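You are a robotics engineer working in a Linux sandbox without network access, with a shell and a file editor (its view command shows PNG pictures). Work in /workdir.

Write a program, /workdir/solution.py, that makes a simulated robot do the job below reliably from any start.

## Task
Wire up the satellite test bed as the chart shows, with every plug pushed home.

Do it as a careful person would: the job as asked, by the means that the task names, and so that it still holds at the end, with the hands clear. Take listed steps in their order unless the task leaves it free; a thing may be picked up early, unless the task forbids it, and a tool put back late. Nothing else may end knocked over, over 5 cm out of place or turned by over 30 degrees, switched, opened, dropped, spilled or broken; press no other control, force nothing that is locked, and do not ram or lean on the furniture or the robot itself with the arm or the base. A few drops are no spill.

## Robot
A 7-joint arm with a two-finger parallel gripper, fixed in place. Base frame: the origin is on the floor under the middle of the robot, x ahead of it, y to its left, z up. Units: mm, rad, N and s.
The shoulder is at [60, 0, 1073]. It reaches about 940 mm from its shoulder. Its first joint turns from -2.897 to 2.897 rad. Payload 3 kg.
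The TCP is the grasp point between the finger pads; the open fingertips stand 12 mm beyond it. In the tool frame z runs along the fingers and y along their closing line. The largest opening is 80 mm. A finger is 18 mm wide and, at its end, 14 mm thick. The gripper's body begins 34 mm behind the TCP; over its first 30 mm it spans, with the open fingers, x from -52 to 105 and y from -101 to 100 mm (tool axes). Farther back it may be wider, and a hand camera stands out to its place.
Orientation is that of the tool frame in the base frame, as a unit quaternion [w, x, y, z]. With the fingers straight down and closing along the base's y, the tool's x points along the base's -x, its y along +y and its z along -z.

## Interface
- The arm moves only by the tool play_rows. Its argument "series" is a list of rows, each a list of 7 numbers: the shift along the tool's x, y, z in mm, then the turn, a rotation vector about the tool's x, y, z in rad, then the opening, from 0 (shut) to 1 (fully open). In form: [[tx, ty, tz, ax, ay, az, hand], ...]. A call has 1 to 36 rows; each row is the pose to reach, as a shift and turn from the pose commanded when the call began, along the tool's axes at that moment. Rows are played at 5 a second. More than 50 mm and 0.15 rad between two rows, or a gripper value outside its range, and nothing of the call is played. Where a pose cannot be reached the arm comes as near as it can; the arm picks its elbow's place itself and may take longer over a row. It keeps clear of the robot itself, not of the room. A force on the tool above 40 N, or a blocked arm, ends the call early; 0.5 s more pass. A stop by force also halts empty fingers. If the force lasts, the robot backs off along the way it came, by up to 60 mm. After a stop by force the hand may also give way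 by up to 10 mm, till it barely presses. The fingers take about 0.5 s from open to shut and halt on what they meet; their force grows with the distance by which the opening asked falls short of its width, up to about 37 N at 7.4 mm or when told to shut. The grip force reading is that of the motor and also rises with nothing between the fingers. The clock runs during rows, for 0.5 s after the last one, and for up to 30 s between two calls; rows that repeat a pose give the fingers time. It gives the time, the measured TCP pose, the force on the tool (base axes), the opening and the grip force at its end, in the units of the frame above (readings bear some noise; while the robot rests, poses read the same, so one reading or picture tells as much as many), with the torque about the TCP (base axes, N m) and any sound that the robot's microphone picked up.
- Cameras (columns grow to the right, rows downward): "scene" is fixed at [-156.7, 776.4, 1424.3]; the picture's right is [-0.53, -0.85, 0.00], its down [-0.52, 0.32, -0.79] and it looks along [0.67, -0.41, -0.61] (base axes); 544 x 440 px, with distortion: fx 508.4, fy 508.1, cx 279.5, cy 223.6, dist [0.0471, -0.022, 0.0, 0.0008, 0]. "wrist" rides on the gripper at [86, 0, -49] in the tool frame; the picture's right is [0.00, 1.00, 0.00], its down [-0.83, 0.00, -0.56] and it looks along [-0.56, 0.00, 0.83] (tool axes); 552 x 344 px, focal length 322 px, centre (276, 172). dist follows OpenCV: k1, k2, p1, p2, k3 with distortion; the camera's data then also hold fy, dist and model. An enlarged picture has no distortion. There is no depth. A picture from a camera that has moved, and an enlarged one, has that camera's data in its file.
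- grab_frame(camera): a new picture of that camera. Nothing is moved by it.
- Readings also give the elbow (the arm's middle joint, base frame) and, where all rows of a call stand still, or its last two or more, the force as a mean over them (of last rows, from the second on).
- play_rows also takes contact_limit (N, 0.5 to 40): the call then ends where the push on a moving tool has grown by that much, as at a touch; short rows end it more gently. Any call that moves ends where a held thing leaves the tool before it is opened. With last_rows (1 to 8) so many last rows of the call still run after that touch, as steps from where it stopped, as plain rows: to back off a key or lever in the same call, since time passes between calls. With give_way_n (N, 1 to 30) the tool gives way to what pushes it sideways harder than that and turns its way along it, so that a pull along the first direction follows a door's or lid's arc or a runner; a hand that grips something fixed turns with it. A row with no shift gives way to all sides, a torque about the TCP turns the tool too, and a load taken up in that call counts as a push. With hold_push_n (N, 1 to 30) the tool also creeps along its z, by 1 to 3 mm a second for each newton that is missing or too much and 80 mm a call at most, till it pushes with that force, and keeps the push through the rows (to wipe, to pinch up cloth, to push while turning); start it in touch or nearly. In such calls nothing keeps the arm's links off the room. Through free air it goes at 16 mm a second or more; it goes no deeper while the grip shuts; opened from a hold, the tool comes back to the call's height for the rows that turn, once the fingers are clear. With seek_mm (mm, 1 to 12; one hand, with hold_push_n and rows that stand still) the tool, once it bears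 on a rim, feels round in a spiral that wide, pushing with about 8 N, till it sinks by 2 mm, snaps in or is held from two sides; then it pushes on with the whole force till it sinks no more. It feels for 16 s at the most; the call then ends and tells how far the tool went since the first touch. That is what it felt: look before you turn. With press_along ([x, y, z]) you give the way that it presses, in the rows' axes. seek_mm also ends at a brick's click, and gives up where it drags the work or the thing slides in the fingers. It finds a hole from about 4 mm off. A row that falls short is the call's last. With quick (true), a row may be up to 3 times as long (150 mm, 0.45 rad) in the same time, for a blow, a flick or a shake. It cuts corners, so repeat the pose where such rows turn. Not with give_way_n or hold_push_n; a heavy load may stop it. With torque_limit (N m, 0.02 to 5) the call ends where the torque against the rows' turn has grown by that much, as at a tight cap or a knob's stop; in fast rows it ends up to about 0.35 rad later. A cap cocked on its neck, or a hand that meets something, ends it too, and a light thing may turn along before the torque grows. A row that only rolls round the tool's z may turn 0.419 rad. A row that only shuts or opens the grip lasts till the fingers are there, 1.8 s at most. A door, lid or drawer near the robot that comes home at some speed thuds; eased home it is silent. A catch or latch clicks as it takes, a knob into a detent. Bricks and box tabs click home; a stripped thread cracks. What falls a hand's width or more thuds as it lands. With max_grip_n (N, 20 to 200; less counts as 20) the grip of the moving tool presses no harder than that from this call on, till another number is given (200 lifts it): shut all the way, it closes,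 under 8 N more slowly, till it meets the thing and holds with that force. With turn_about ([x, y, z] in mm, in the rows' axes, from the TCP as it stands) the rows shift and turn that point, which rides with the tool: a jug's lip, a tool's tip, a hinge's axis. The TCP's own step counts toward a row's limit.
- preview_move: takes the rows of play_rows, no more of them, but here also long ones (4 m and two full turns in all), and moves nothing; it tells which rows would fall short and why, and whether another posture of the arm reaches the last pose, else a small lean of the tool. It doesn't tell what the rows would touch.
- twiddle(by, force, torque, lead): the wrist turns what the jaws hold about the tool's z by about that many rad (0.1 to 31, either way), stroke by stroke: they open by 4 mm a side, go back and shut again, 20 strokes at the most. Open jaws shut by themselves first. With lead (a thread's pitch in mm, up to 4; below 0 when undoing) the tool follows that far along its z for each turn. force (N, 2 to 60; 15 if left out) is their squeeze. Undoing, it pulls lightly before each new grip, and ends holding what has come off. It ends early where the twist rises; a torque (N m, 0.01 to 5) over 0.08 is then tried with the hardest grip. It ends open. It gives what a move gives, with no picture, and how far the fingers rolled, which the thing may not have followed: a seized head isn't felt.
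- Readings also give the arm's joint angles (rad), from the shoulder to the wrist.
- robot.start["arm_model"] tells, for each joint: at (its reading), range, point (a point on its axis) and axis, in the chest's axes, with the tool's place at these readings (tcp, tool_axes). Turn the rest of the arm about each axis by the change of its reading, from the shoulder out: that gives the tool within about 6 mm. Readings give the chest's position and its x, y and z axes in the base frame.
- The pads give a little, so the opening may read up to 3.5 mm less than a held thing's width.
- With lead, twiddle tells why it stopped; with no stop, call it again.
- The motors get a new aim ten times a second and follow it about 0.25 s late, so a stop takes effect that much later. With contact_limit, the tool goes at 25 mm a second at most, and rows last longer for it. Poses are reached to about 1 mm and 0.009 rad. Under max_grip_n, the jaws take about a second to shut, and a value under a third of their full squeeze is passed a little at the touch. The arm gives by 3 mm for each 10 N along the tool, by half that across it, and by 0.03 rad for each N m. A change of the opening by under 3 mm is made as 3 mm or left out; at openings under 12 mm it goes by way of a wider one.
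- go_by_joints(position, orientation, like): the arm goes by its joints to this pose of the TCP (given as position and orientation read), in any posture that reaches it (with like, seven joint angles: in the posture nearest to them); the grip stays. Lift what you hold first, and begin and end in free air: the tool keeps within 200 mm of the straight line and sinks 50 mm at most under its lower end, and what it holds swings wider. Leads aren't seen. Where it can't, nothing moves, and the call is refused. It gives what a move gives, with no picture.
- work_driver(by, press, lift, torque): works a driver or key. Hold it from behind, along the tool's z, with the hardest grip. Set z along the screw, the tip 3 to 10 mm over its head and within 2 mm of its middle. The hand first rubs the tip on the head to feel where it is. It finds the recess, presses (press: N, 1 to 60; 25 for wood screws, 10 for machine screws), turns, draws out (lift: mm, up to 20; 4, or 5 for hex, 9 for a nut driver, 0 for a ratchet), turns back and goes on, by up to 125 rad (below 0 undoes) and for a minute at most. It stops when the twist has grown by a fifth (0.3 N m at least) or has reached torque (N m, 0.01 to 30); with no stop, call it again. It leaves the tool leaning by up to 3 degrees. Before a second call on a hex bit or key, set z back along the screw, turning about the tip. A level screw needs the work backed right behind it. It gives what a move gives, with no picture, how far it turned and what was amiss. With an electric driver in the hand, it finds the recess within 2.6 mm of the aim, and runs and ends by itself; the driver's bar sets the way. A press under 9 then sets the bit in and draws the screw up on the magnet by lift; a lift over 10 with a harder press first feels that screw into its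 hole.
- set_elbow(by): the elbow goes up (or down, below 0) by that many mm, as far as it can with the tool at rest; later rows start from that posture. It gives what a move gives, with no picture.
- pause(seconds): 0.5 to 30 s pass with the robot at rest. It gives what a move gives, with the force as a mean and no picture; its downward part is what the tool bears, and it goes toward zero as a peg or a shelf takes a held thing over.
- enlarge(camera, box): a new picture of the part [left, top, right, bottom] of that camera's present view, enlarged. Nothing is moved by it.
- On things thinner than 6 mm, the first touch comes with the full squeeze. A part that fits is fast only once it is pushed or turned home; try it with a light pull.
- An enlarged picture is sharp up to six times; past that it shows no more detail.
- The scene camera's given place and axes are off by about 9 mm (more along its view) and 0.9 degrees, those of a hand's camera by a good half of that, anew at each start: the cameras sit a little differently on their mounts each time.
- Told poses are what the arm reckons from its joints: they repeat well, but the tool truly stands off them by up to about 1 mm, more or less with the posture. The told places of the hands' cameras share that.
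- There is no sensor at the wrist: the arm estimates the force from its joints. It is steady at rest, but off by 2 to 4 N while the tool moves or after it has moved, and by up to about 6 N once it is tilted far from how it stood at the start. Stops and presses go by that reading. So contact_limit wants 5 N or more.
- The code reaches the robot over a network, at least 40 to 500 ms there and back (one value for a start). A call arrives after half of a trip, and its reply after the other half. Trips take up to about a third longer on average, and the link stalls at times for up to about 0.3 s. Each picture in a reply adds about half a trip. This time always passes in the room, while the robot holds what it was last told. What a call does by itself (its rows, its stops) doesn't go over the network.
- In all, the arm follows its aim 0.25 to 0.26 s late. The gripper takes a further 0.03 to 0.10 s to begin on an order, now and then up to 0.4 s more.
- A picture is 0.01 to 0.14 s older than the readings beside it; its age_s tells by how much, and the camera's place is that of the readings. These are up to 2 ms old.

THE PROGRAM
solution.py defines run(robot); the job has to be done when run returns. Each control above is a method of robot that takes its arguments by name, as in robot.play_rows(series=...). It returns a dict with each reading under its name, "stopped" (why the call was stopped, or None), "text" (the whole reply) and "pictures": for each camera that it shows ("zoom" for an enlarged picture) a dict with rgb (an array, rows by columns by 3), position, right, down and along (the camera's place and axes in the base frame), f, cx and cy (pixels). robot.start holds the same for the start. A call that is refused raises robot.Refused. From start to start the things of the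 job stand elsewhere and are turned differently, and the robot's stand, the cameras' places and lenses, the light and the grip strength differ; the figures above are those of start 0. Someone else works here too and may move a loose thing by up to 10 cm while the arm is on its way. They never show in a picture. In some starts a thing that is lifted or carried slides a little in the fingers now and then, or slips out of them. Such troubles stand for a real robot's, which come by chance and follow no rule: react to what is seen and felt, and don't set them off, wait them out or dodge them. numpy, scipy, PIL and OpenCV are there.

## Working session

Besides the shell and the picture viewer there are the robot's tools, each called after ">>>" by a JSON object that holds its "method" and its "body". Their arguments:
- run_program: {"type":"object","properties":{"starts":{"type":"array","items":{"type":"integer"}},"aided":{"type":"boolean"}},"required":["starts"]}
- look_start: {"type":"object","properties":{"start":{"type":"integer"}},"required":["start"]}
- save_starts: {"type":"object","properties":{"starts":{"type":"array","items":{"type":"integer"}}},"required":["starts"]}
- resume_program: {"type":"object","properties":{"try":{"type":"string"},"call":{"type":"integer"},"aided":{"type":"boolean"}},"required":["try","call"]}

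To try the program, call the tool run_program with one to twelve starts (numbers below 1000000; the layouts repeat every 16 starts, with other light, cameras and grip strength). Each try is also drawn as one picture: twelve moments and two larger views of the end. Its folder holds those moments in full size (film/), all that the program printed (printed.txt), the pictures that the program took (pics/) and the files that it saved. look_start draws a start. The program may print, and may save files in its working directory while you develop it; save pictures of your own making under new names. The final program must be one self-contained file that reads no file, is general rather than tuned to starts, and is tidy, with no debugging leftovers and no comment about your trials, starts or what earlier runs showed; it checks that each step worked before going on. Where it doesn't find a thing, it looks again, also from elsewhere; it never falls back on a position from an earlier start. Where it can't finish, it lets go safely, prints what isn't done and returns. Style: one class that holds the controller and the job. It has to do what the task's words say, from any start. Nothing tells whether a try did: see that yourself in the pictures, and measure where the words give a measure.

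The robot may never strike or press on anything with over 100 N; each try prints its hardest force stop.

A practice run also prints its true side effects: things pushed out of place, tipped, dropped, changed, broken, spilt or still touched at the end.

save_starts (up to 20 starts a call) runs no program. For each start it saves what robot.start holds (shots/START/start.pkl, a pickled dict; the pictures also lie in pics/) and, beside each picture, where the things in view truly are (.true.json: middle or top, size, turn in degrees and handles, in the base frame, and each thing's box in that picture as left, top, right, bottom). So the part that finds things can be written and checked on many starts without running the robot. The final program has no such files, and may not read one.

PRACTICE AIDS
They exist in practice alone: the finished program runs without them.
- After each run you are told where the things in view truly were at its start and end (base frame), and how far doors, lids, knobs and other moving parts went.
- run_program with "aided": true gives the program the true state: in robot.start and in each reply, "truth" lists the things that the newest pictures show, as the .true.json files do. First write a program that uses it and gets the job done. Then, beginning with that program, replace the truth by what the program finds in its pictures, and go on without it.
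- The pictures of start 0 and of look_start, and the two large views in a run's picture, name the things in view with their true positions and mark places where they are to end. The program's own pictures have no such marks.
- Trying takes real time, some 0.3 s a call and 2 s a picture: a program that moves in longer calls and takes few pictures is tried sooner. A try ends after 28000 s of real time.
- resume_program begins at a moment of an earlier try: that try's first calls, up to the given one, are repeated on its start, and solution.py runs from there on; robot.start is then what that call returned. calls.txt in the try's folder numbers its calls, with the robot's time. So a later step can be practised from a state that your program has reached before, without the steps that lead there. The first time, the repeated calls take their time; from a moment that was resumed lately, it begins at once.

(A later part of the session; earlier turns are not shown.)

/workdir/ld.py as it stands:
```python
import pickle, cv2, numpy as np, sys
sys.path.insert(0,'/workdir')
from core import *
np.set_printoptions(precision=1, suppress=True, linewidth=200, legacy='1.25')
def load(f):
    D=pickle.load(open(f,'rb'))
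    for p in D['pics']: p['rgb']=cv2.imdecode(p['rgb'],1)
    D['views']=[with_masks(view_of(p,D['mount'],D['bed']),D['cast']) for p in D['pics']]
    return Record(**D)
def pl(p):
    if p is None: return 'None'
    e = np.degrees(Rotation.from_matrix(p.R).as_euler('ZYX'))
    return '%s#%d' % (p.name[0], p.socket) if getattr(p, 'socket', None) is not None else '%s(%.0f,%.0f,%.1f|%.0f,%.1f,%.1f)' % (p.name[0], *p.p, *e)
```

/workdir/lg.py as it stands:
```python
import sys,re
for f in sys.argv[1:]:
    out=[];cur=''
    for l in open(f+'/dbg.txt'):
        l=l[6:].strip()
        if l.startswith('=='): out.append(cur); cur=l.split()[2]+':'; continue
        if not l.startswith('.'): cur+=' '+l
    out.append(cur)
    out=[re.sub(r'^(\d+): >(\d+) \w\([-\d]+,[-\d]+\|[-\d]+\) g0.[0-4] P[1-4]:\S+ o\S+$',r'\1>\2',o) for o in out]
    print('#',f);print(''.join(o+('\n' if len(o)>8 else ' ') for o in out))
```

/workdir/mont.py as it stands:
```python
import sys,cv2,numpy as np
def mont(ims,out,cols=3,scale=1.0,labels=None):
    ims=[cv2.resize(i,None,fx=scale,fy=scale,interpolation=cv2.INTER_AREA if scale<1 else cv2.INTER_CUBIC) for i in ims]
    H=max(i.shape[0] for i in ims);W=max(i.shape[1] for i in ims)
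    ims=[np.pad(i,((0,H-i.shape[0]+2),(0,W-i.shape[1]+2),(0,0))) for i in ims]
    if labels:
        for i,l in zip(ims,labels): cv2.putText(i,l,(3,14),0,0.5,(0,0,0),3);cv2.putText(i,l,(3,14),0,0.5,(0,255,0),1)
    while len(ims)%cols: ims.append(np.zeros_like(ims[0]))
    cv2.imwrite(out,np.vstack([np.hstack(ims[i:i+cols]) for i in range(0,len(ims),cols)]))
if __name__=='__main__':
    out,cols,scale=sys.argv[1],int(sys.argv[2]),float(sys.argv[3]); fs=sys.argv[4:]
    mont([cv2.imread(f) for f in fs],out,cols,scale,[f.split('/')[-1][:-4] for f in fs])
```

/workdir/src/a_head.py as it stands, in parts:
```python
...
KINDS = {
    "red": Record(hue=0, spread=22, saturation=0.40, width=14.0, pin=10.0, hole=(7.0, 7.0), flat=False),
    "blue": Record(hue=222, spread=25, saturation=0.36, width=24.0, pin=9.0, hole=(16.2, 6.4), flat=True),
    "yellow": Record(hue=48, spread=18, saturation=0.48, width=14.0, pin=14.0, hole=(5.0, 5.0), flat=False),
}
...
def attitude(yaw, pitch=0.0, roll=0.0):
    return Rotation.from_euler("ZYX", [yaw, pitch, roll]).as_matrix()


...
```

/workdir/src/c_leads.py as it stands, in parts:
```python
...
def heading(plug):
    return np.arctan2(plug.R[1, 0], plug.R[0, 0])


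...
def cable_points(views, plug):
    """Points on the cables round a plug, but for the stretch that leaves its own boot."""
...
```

>>> {"method": "run_program", "body": {"starts": [52,68,61,42,69,49]}}

```text
start 52: the program ran to its end; ended at 1041 s after 641 calls; force stops 0; side effects: none; picture: runs/021_start52/film.png
truly, at the start (base frame, mm): yellow coax lead middle [519.0, 113.0, 744.0]; yellow coax plug middle [650.0, 142.0, 747.0], turned -87.0 degrees; yellow coax plug middle [628.0, 78.0, 747.0], turned -92.0 degrees; red power lead middle [615.0, 157.0, 743.0]; red power plug middle [734.0, 132.0, 747.0], turned -115.0 degrees; red power plug middle [707.0, 78.0, 747.0], turned -113.0 degrees; red power lead middle [609.0, -104.0, 745.0]; red power plug middle [728.0, -163.0, 747.0], turned -120.0 degrees; red power plug middle [675.0, -185.0, 747.0], turned -124.0 degrees; red power lead middle [613.0, -284.0, 743.0]; red power plug middle [734.0, -276.0, 747.0], turned -100.0 degrees; red power plug middle [723.0, -335.0, 747.0], turned -100.0 degrees; blue data lead middle [607.0, -60.0, 743.0]; blue data plug middle [698.0, 19.0, 747.0], turned -65.0 degrees; blue data plug middle [724.0, -35.0, 747.0], turned -65.0 degrees; blue data lead middle [588.0, -464.0, 743.0]
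truly, at the end (base frame, mm): yellow coax lead middle [651.0, 155.0, 754.0]; yellow coax plug middle [753.0, 240.0, 770.0], turned -89.0 degrees; yellow coax plug middle [753.0, 165.0, 770.0], turned -90.0 degrees; red power lead middle [680.0, 93.0, 756.0]; red power plug middle [751.0, 65.0, 770.0], turned -91.0 degrees; red power plug middle [751.0, -20.0, 770.0], turned -91.0 degrees; red power lead middle [650.0, -250.0, 755.0]; red power plug middle [751.0, -120.0, 770.0], turned -90.0 degrees; red power plug middle [751.0, -385.0, 770.0], turned -90.0 degrees; red power lead middle [639.0, -169.0, 753.0]; red power plug middle [751.0, -70.0, 770.0], turned -89.0 degrees; red power plug middle [751.0, -255.0, 770.0], turned -90.0 degrees; blue data lead middle [667.0, -46.0, 755.0]; blue data plug middle [750.0, 115.0, 770.0], turned -90.0 degrees; blue data plug middle [750.0, -205.0, 770.0], turned -91.0 degrees; blue data lead middle [635.0, -368.0, 753.0]
The test bed is wired as the chart shows, with every plug home.

start 68: the program ran to its end; ended at 1052 s after 631 calls; force stops 0; side effects: none; picture: runs/021_start68/film.png
truly, at the start (base frame, mm): yellow coax lead middle [520.0, 113.0, 744.0]; yellow coax plug middle [650.0, 141.0, 747.0], turned -87.0 degrees; yellow coax plug middle [628.0, 78.0, 747.0], turned -92.0 degrees; red power lead middle [616.0, 157.0, 743.0]; red power plug middle [734.0, 132.0, 747.0], turned -115.0 degrees; red power plug middle [707.0, 78.0, 747.0], turned -113.0 degrees; red power lead middle [609.0, -104.0, 745.0]; red power plug middle [728.0, -164.0, 747.0], turned -120.0 degrees; red power plug middle [675.0, -185.0, 747.0], turned -124.0 degrees; red power lead middle [613.0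, -285.0, 743.0]; red power plug middle [734.0, -276.0, 747.0], turned -100.0 degrees; red power plug middle [723.0, -335.0, 747.0], turned -100.0 degrees; blue data lead middle [607.0, -61.0, 743.0]; blue data plug middle [698.0, 19.0, 747.0], turned -65.0 degrees; blue data plug middle [724.0, -35.0, 747.0], turned -65.0 degrees; blue data lead middle [587.0, -464.0, 743.0]
truly, at the end (base frame, mm): yellow coax lead middle [659.0, 148.0, 755.0]; yellow coax plug middle [753.0, 239.0, 770.0], turned -89.0 degrees; yellow coax plug middle [753.0, 165.0, 770.0], turned -90.0 degrees; red power lead middle [675.0, 90.0, 756.0]; red power plug middle [751.0, 65.0, 770.0], turned -90.0 degrees; red power plug middle [751.0, -20.0, 770.0], turned -91.0 degrees; red power lead middle [650.0, -249.0, 755.0]; red power plug middle [751.0, -120.0, 770.0], turned -90.0 degrees; red power plug middle [751.0, -385.0, 770.0], turned -90.0 degrees; red power lead middle [639.0, -169.0, 753.0]; red power plug middle [751.0, -70.0, 770.0], turned -90.0 degrees; red power plug middle [751.0, -255.0, 770.0], turned -90.0 degrees; blue data lead middle [666.0, -46.0, 756.0]; blue data plug middle [750.0, 115.0, 770.0], turned -89.0 degrees; blue data plug middle [750.0, -205.0, 770.0], turned -91.0 degrees; blue data lead middle [635.0, -368.0, 752.0]
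The test bed is wired as the chart shows, with every plug home.

start 61: the program ran to its end; ended at 1659 s after 784 calls; force stops 0; side effects: none; picture: runs/021_start61/film.png
truly, at the start (base frame, mm): yellow coax lead middle [339.0, 398.0, 743.0]; yellow coax plug middle [412.0, 498.0, 747.0], turned -50.0 degrees; yellow coax plug middle [450.0, 452.0, 747.0], turned -50.0 degrees; red power lead middle [259.0, 518.0, 743.0]; red power plug middle [342.0, 607.0, 747.0], turned -57.0 degrees; red power plug middle [374.0, 557.0, 747.0], turned -57.0 degrees; red power lead middle [490.0, 179.0, 743.0]; red power plug middle [537.0, 293.0, 747.0], turned -36.0 degrees; red power plug middle [585.0, 254.0, 747.0], turned -38.0 degrees; red power lead middle [477.0, 93.0, 741.0]; red power plug middle [524.0, 202.0, 747.0], turned -40.0 degrees; red power plug middle [572.0, 168.0, 747.0], turned -37.0 degrees; blue data lead middle [509.0, 286.0, 744.0]; blue data plug middle [597.0, 368.0, 747.0], turned -60.0 degrees; blue data plug middle [626.0, 315.0, 747.0], turned -60.0 degrees; blue data lead middle [691.0, -42.0, 743.0]
truly, at the end (base frame, mm): yellow coax lead middle [290.0, 595.0, 758.0]; yellow coax plug middle [363.0, 632.0, 770.0], turned -45.0 degrees; yellow coax plug middle [416.0, 579.0, 770.0], turned -45.0 degrees; red power lead middle [435.0, 392.0, 752.0]; red power plug middle [485.0, 506.0, 770.0], turned -45.0 degrees; red power plug middle [545.0, 446.0, 770.0], turned -45.0 degrees; red power lead middle [631.0, 223.0, 756.0]; red power plug middle [616.0, 374.0, 770.0], turned -43.0 degrees; red power plug middle [803.0, 188.0, 769.0], turned -46.0 degrees; red power lead middle [566.0, 267.0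, 753.0]; red power plug middle [580.0, 411.0, 770.0], turned -45.0 degrees; red power plug middle [711.0, 280.0, 770.0], turned -45.0 degrees; blue data lead middle [503.0, 368.0, 757.0]; blue data plug middle [449.0, 541.0, 770.0], turned -44.0 degrees; blue data plug middle [675.0, 315.0, 770.0], turned -47.0 degrees; blue data lead middle [711.0, 116.0, 753.0]
The test bed is wired as the chart shows, with every plug home.

start 42: the program ran to its end; ended at 922 s after 542 calls; force stops 0; side effects: none; picture: runs/021_start42/film.png
truly, at the start (base frame, mm): yellow coax lead middle [116.0, 497.0, 744.0]; yellow coax plug middle [181.0, 602.0, 747.0], turned -46.0 degrees; yellow coax plug middle [223.0, 559.0, 747.0], turned -47.0 degrees; red power lead middle [111.0, 600.0, 743.0]; red power plug middle [131.0, 719.0, 747.0], turned -23.0 degrees; red power plug middle [186.0, 695.0, 747.0], turned -23.0 degrees; red power lead middle [328.0, 380.0, 743.0]; red power plug middle [423.0, 461.0, 747.0], turned -70.0 degrees; red power plug middle [443.0, 405.0, 747.0], turned -70.0 degrees; red power lead middle [392.0, 161.0, 743.0]; red power plug middle [414.0, 280.0, 747.0], turned -25.0 degrees; red power plug middle [468.0, 255.0, 747.0], turned -25.0 degrees; blue data lead middle [213.0, 419.0, 743.0]; blue data plug middle [307.0, 494.0, 747.0], turned -66.0 degrees; blue data plug middle [332.0, 439.0, 747.0], turned -66.0 degrees; blue data lead middle [547.0, 146.0, 743.0]
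truly, at the end (base frame, mm): yellow coax lead middle [126.0, 630.0, 754.0]; yellow coax plug middle [186.0, 738.0, 770.0], turned -45.0 degrees; yellow coax plug middle [239.0, 684.0, 770.0], turned -45.0 degrees; red power lead middle [259.0, 497.0, 754.0]; red power plug middle [308.0, 612.0, 770.0], turned -45.0 degrees; red power plug middle [368.0, 552.0, 770.0], turned -45.0 degrees; red power lead middle [463.0, 315.0, 755.0]; red power plug middle [439.0, 481.0, 770.0], turned -45.0 degrees; red power plug middle [626.0, 294.0, 770.0], turned -45.0 degrees; red power lead middle [393.0, 369.0, 752.0]; red power plug middle [404.0, 517.0, 770.0], turned -44.0 degrees; red power plug middle [534.0, 386.0, 770.0], turned -45.0 degrees; blue data lead middle [327.0, 474.0, 757.0]; blue data plug middle [272.0, 647.0, 770.0], turned -44.0 degrees; blue data plug middle [499.0, 421.0, 770.0], turned -45.0 degrees; blue data lead middle [532.0, 225.0, 753.0]
The test bed is wired as the chart shows, with every plug home.

start 69: the program ran to its end; ended at 1224 s after 577 calls; force stops 0; side effects: none; picture: runs/021_start69/film.png
truly, at the start (base frame, mm): yellow coax lead middle [210.0, 598.0, 743.0]; yellow coax plug middle [314.0, 664.0, 747.0], turned -71.0 degrees; yellow coax plug middle [333.0, 607.0, 747.0], turned -71.0 degrees; red power lead middle [103.0, 723.0, 743.0]; red power plug middle [192.0, 805.0, 747.0], turned -62.0 degrees; red power plug middle [220.0, 752.0, 747.0], turned -62.0 degrees; red power lead middle [436.0, 436.0, 743.0]; red power plug middle [521.0, 522.0, 747.0], turned -59.0 degrees; red power plug middle [552.0, 471.0, 747.0], turned -59.0 degrees; red power lead middle [516.0, 354.0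, 743.0]; red power plug middle [588.0, 451.0, 747.0], turned -51.0 degrees; red power plug middle [626.0, 404.0, 747.0], turned -51.0 degrees; blue data lead middle [338.0, 508.0, 743.0]; blue data plug middle [423.0, 595.0, 747.0], turned -59.0 degrees; blue data plug middle [454.0, 543.0, 747.0], turned -59.0 degrees; blue data lead middle [571.0, 141.0, 743.0]
truly, at the end (base frame, mm): yellow coax lead middle [201.0, 696.0, 754.0]; yellow coax plug middle [256.0, 808.0, 770.0], turned -45.0 degrees; yellow coax plug middle [310.0, 755.0, 770.0], turned -45.0 degrees; red power lead middle [325.0, 572.0, 754.0]; red power plug middle [379.0, 683.0, 770.0], turned -45.0 degrees; red power plug middle [439.0, 623.0, 770.0], turned -45.0 degrees; red power lead middle [532.0, 388.0, 753.0]; red power plug middle [510.0, 552.0, 770.0], turned -44.0 degrees; red power plug middle [697.0, 365.0, 770.0], turned -46.0 degrees; red power lead middle [486.0, 450.0, 757.0]; red power plug middle [605.0, 457.0, 770.0], turned -45.0 degrees; red power plug middle [474.0, 587.0, 770.0], turned -45.0 degrees; blue data lead middle [398.0, 546.0, 754.0]; blue data plug middle [343.0, 718.0, 770.0], turned -45.0 degrees; blue data plug middle [569.0, 492.0, 770.0], turned -46.0 degrees; blue data lead middle [603.0, 295.0, 753.0]
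The test bed is wired as the chart shows, with every plug home.

start 49: the program ran to its end; ended at 840 s after 492 calls; force stops 0; side effects: none; picture: runs/021_start49/film.png
truly, at the start (base frame, mm): yellow coax lead middle [248.0, 579.0, 743.0]; yellow coax plug middle [328.0, 673.0, 747.0], turned -54.0 degrees; yellow coax plug middle [363.0, 625.0, 747.0], turned -54.0 degrees; red power lead middle [146.0, 654.0, 743.0]; red power plug middle [236.0, 735.0, 747.0], turned -63.0 degrees; red power plug middle [264.0, 681.0, 747.0], turned -63.0 degrees; red power lead middle [512.0, 339.0, 743.0]; red power plug middle [545.0, 456.0, 747.0], turned -30.0 degrees; red power plug middle [597.0, 426.0, 747.0], turned -30.0 degrees; red power lead middle [564.0, 235.0, 744.0]; red power plug middle [592.0, 353.0, 747.0], turned -27.0 degrees; red power plug middle [644.0, 326.0, 747.0], turned -28.0 degrees; blue data lead middle [329.0, 419.0, 743.0]; blue data plug middle [404.0, 515.0, 747.0], turned -52.0 degrees; blue data plug middle [440.0, 467.0, 747.0], turned -52.0 degrees; blue data lead middle [634.0, 175.0, 744.0]
truly, at the end (base frame, mm): yellow coax lead middle [232.0, 665.0, 754.0]; yellow coax plug middle [292.0, 773.0, 770.0], turned -45.0 degrees; yellow coax plug middle [345.0, 720.0, 770.0], turned -45.0 degrees; red power lead middle [364.0, 534.0, 752.0]; red power plug middle [414.0, 647.0, 770.0], turned -45.0 degrees; red power plug middle [474.0, 587.0, 770.0], turned -45.0 degrees; red power lead middle [563.0, 357.0, 755.0]; red power plug middle [545.0, 516.0, 770.0], turned -44.0 degrees; red power plug middle [732.0, 329.0, 770.0], turned -46.0 degrees; red power lead middle [526.0, 393.0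, 754.0]; red power plug middle [510.0, 552.0, 770.0], turned -44.0 degrees; red power plug middle [640.0, 421.0, 770.0], turned -44.0 degrees; blue data lead middle [432.0, 509.0, 758.0]; blue data plug middle [379.0, 683.0, 770.0], turned -45.0 degrees; blue data plug middle [604.0, 457.0, 770.0], turned -46.0 degrees; blue data lead middle [597.0, 264.0, 745.0]
Not finished: not all plugs were found. Sockets without a plug, counted from the left: [10, 12].
```

```bash
cd /workdir; python lg.py runs/021_* | cut -c1-280; grep -h "shut 20 " runs/021_*/dbg.txt | awk '{print $5}' | sort -n | uniq -c | tr '\n' ' '
```

```text
# runs/021_start42
 1: >6 r(-44,-24|-25) g0.5[-6 0 8]e0 B [-13.4 -0.7 4.0] P3:1.1 o-0.3
2>2 3>5 4>8 5>9 6>11 7>10 8>7 9: >4 UNWIND r(-45,306|22) g0.3 P3:-0.4 o-0.3
10: >3 r(-68,351|56) g0.5 P3:-0.4 o-0.3
11: >0 y(-129,224|1) g0.2 B [-14.9 0.1 3.8] B [-15.0 -0.0 3.5] P4:1.0 o-0.9
12: >1 y(-112,188|-36) g1.2[0 0 6]e-9 P3:0.7 o-0.3
13: o-0.2 o-0.0 o-0.2 o-0.2 o-0.4 o-0.0 o-0.2 o-0.5 o-0.4 o-0.4 o-0.5 o-0.4 END real 835 3-4 5-8 6-10 2-7 9-11 0-1 j [-0.3 1.0 -0.9 -0.1 -1.0] [2.3 2.8 0.8 2.0 1.7]

# runs/021_start49
 1>6 2>10 3>7 4>4 5: >3 r(-77,335|51) g0.5 P4:0.2 o-0.4
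6>0 7: >1 y(-69,185|-24) g1.5[-3 0 9]e-9 B [-16.8 -0.1 4.4] B [-16.9 0.4 4.4] P4:-0.4 o-0.6
8: >2 b(-115,71|39) g4.3TOW[-53 -46][-69 -2 6]e0
9>2 10>5 11: >8 r(-12,-246|-20) g4.2TOW[-47 18][-43 0 7]e0
12>8 13: >9 b(-71,-324|-62) g3.7MAKESHIFT[3 -1 10]e0 ! in put_down to [-128 -327 18] at [-128 -327 30] guard PUT_DOWN
14: END real 807 3-4 5-8 6-10 2-7 None-None 0-1 j [-0.2 0.9 -0.5 0.1 -0.7] [0.6 2.4 0.4 2.0 1.3]

# runs/021_start52
 1: >6 r(-40,-64|-30) g0.6[-1 -1 9]e0 B [-12.0 0.8 4.0] P4:-0.4 o0.0
2: >7 b(-44,61|25) g3.0[-7 0 12]e0 P3:-0.5 o-0.1
3>4 4: >3 r(-29,229|-11) g0.3 B [-12.6 -0.1 3.3] P4:-0.2 o-0.2
5: VIEWS 2 >0 y(-108,185|13) g5.2MAKESHIFT[10 0 7]e25 PUT_DOWN
6>0 7: VIEWS 2 >1 y(-57,142|-1) g4.2TOW[-70 3][-66 1 5]e0
8>1 9: VIEWS 2 >5 r(-35,-177|-10) g0.1 P3:-0.4 o0.2
10: VIEWS 2 >2 b(-69,112|44) g3.9TOW[-36 -35][-36 -0 5]e0
11: >2 b(-101,77|38) g0.0 B [-12.6 0.2 3.4] P4:-0.3 o-0.2
12: >8 r(-49,-221|-55) g0.6[-1 -1 9]e0 P3:-0.1 o0.3
13>9 14>11 15: >10 r(-63,-103|-7) g4.1TOW[-50 5][-48 -1 5]e0
16>10 17: o-0.1 o0.1 o-0.0 o-0.0 o-0.1 o0.0 o-0.2 o0.0 o0.2 o0.4 o0.1 o0.5 END real 1009 3-4 5-8 6-10 2-7 9-11 0-1 j [-0.3 0.8 -0.5 0.1 -1.2] [0.4 2.4 0.4 2.0 0.8]

# runs/021_start61
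 1>7 2>4 3>9 4: >11 b(-131,-357|-43) g0.1 B [-13.0 -0.0 1.7] FAILED holds_well (23.0) FAILED insert (23.0) PUT_DOWN
5>1 6: >3 r(-47,321|48) g0.6[-1 1 10]e0 P4:-0.1 o-0.1
7>11 8: >0 y(-66,215|-33) g0.2 B [-15.2 -0.1 4.4] B [-15.1 -0.0 4.3] P4:1.3 o-0.1
9>2 10>8 11>10 12: >6 r(-132,-26|9) g0.1 B [-5.7 0.0 4.0] B [-5.7 0.0 3.9] P3:-1.5 o-0.2
13: >5 r(-125,-52|75) g5.7TOW[-28 -42][-124 43 6]e0
14: >5 r(-139,-96,8.4|50,11,-0) g2.1[2 1 9]e-31 B [-2.8 -0.7 -3.5] ! in carry to [-70 28 70] at [-109 -45 71] guard FAILED carry (12.1) ! in carry to [-154 -33 70] at [-122 -47 70] guard FAILED carry (12.2) PUT_DOWN
15: >5 r(-114,-51|40) g3.0[-2 -1 6]e37 B None ! in carry to [-167 -30 70] at [-134 -45 70] guard FAILED carry (13.1) PUT_DOWN
16: >5 r(-140,-60|49) g3.0[-3 0 6]e-31 ! in carry to [-70 28 70] at [-119 -37 70] guard FAILED carry (12.6) ! in carry to [-169 -13 70] at [-131 -38 71] guard FAILED carry (12.6) PUT_DOWN
17: >5 r(-129,-40,8.5|55,5,0) g1.6[0 -0 5]e49 ! in <genexpr> to [-129 -39 14] at [-129 -39 17] guard FAILED close_on (21.6)
18: >5 r(-126,-48|68) g7.7TOW[-18 -47][-27 -0 5]e0 ! in tow to [-141 -76 19] at [-139 -72 17] guard ! in tow to [-155 -114 17] at [-140 -79 16] guard
19: >5 r(-125,-52|63) g4.8TOW[-74 -82][-95 25 6]e0
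20: UNWIND >5 r(-173,-92|63) g1.6[0 0 10]e12 P3:-0.4 o-0.1
21: o-0.3 o-0.2 o-0.3 o-0.1 o0.1 o-0.0 o0.8 PRESS_HOME -0.4 o0.3 o0.1 o-0.3 o1.1 PRESS_HOME -0.3 o0.0 END real 1800 3-4 5-8 6-10 2-7 9-11 0-1 j [-1.0 0.8 -0.9 0.1 -1.6] [1.4 2.6 0.9 2.0 1.0]

# runs/021_start68
 1: >6 r(-40,-64|-30) g0.6[-1 -1 10]e0 P4:-0.3 o-0.1
2: >7 b(-43,61|25) g3.3[-7 0 12]e0 P3:0.2 o-0.3
3>4 4>3 5: VIEWS 2 >0 y(-105,185|12) g4.7MAKESHIFT[11 0 6]e25 PUT_DOWN
6>0 7: >1 y(-31,141|3) g4.6TOW[-110 -7][-94 -0 6]e0
8: VIEWS 2 >1 y(-130,117|-20) g0.0 P3:0.5 o-0.2
9: VIEWS 2 >5 r(-35,-177|-10) g0.1 P3:0.3 o-0.5
10: VIEWS 2 >2 b(-70,110|50) g3.9TOW[-32 -38][-40 -0 6]e0
11>2 12: >8 r(-50,-221|-54) g0.6[-1 -1 10]e0 P4:0.5 o-0.8
13>9 14>11 15: >10 r(-62,-103|-6) g4.0TOW[-50 5][-49 -0 6]e0
16>10 17: o-0.4 o0.0 o-0.0 o-0.4 o-0.6 o-0.1 o-0.2 o-0.4 o-0.1 o-0.3 o0.0 o0.5 END real 1015 3-4 5-8 6-10 2-7 9-11 0-1 j [-0.6 0.8 -0.4 0.1 -1.2] [0.3 2.4 0.7 2.0 0.7]

# runs/021_start69
 1>0 2>1 3>10 4>8 5: >6 r(-52,-75|44) g0.6[-1 1 10]e0 P3:-0.3 o-0.4
6>7 7: >2 b(-48,65|19) g0.2 B [-12.9 -0.3 3.4] P3:0.1 o-0.7
8>5 9: >4 r(-81,325|-16) g5.8TOW[-49 7][-142 -20 6]e0
10: >4 r(-130,326|-17) g1.2[0 0 7]e37 P4:0.1 o-0.3
11: >3 r(-47,375|57) g5.3TOW[-30 -40][-87 7 6]e0
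12>9 13>11 14: >3 r(-73,332|55) g2.2[-4 1 10]e-19 P3:0.5 o-0.5
15: o-0.4 o-0.0 o-0.6 o-0.3 o-0.3 o-0.4 o-0.4 o-0.3 o-0.5 o-0.5 o-0.5 o-0.3 END real 1027 3-4 5-8 6-10 2-7 9-11 0-1 j [-0.1 0.8 -0.6 0.1 -0.7] [0.5 2.4 0.1 2.0 1.5]

      2 2.8       2 2.9       6 3.1       1 3.4       1 3.5       1 4.9       1 12.6       5 12.7       4 12.8      11 12.9      22 13.0       4 13.1       3 13.2       2 13.3       1 13.4       4 23.2       5 23.4       4 23.5       8 23.6       2 23.7       1 24.2 
```

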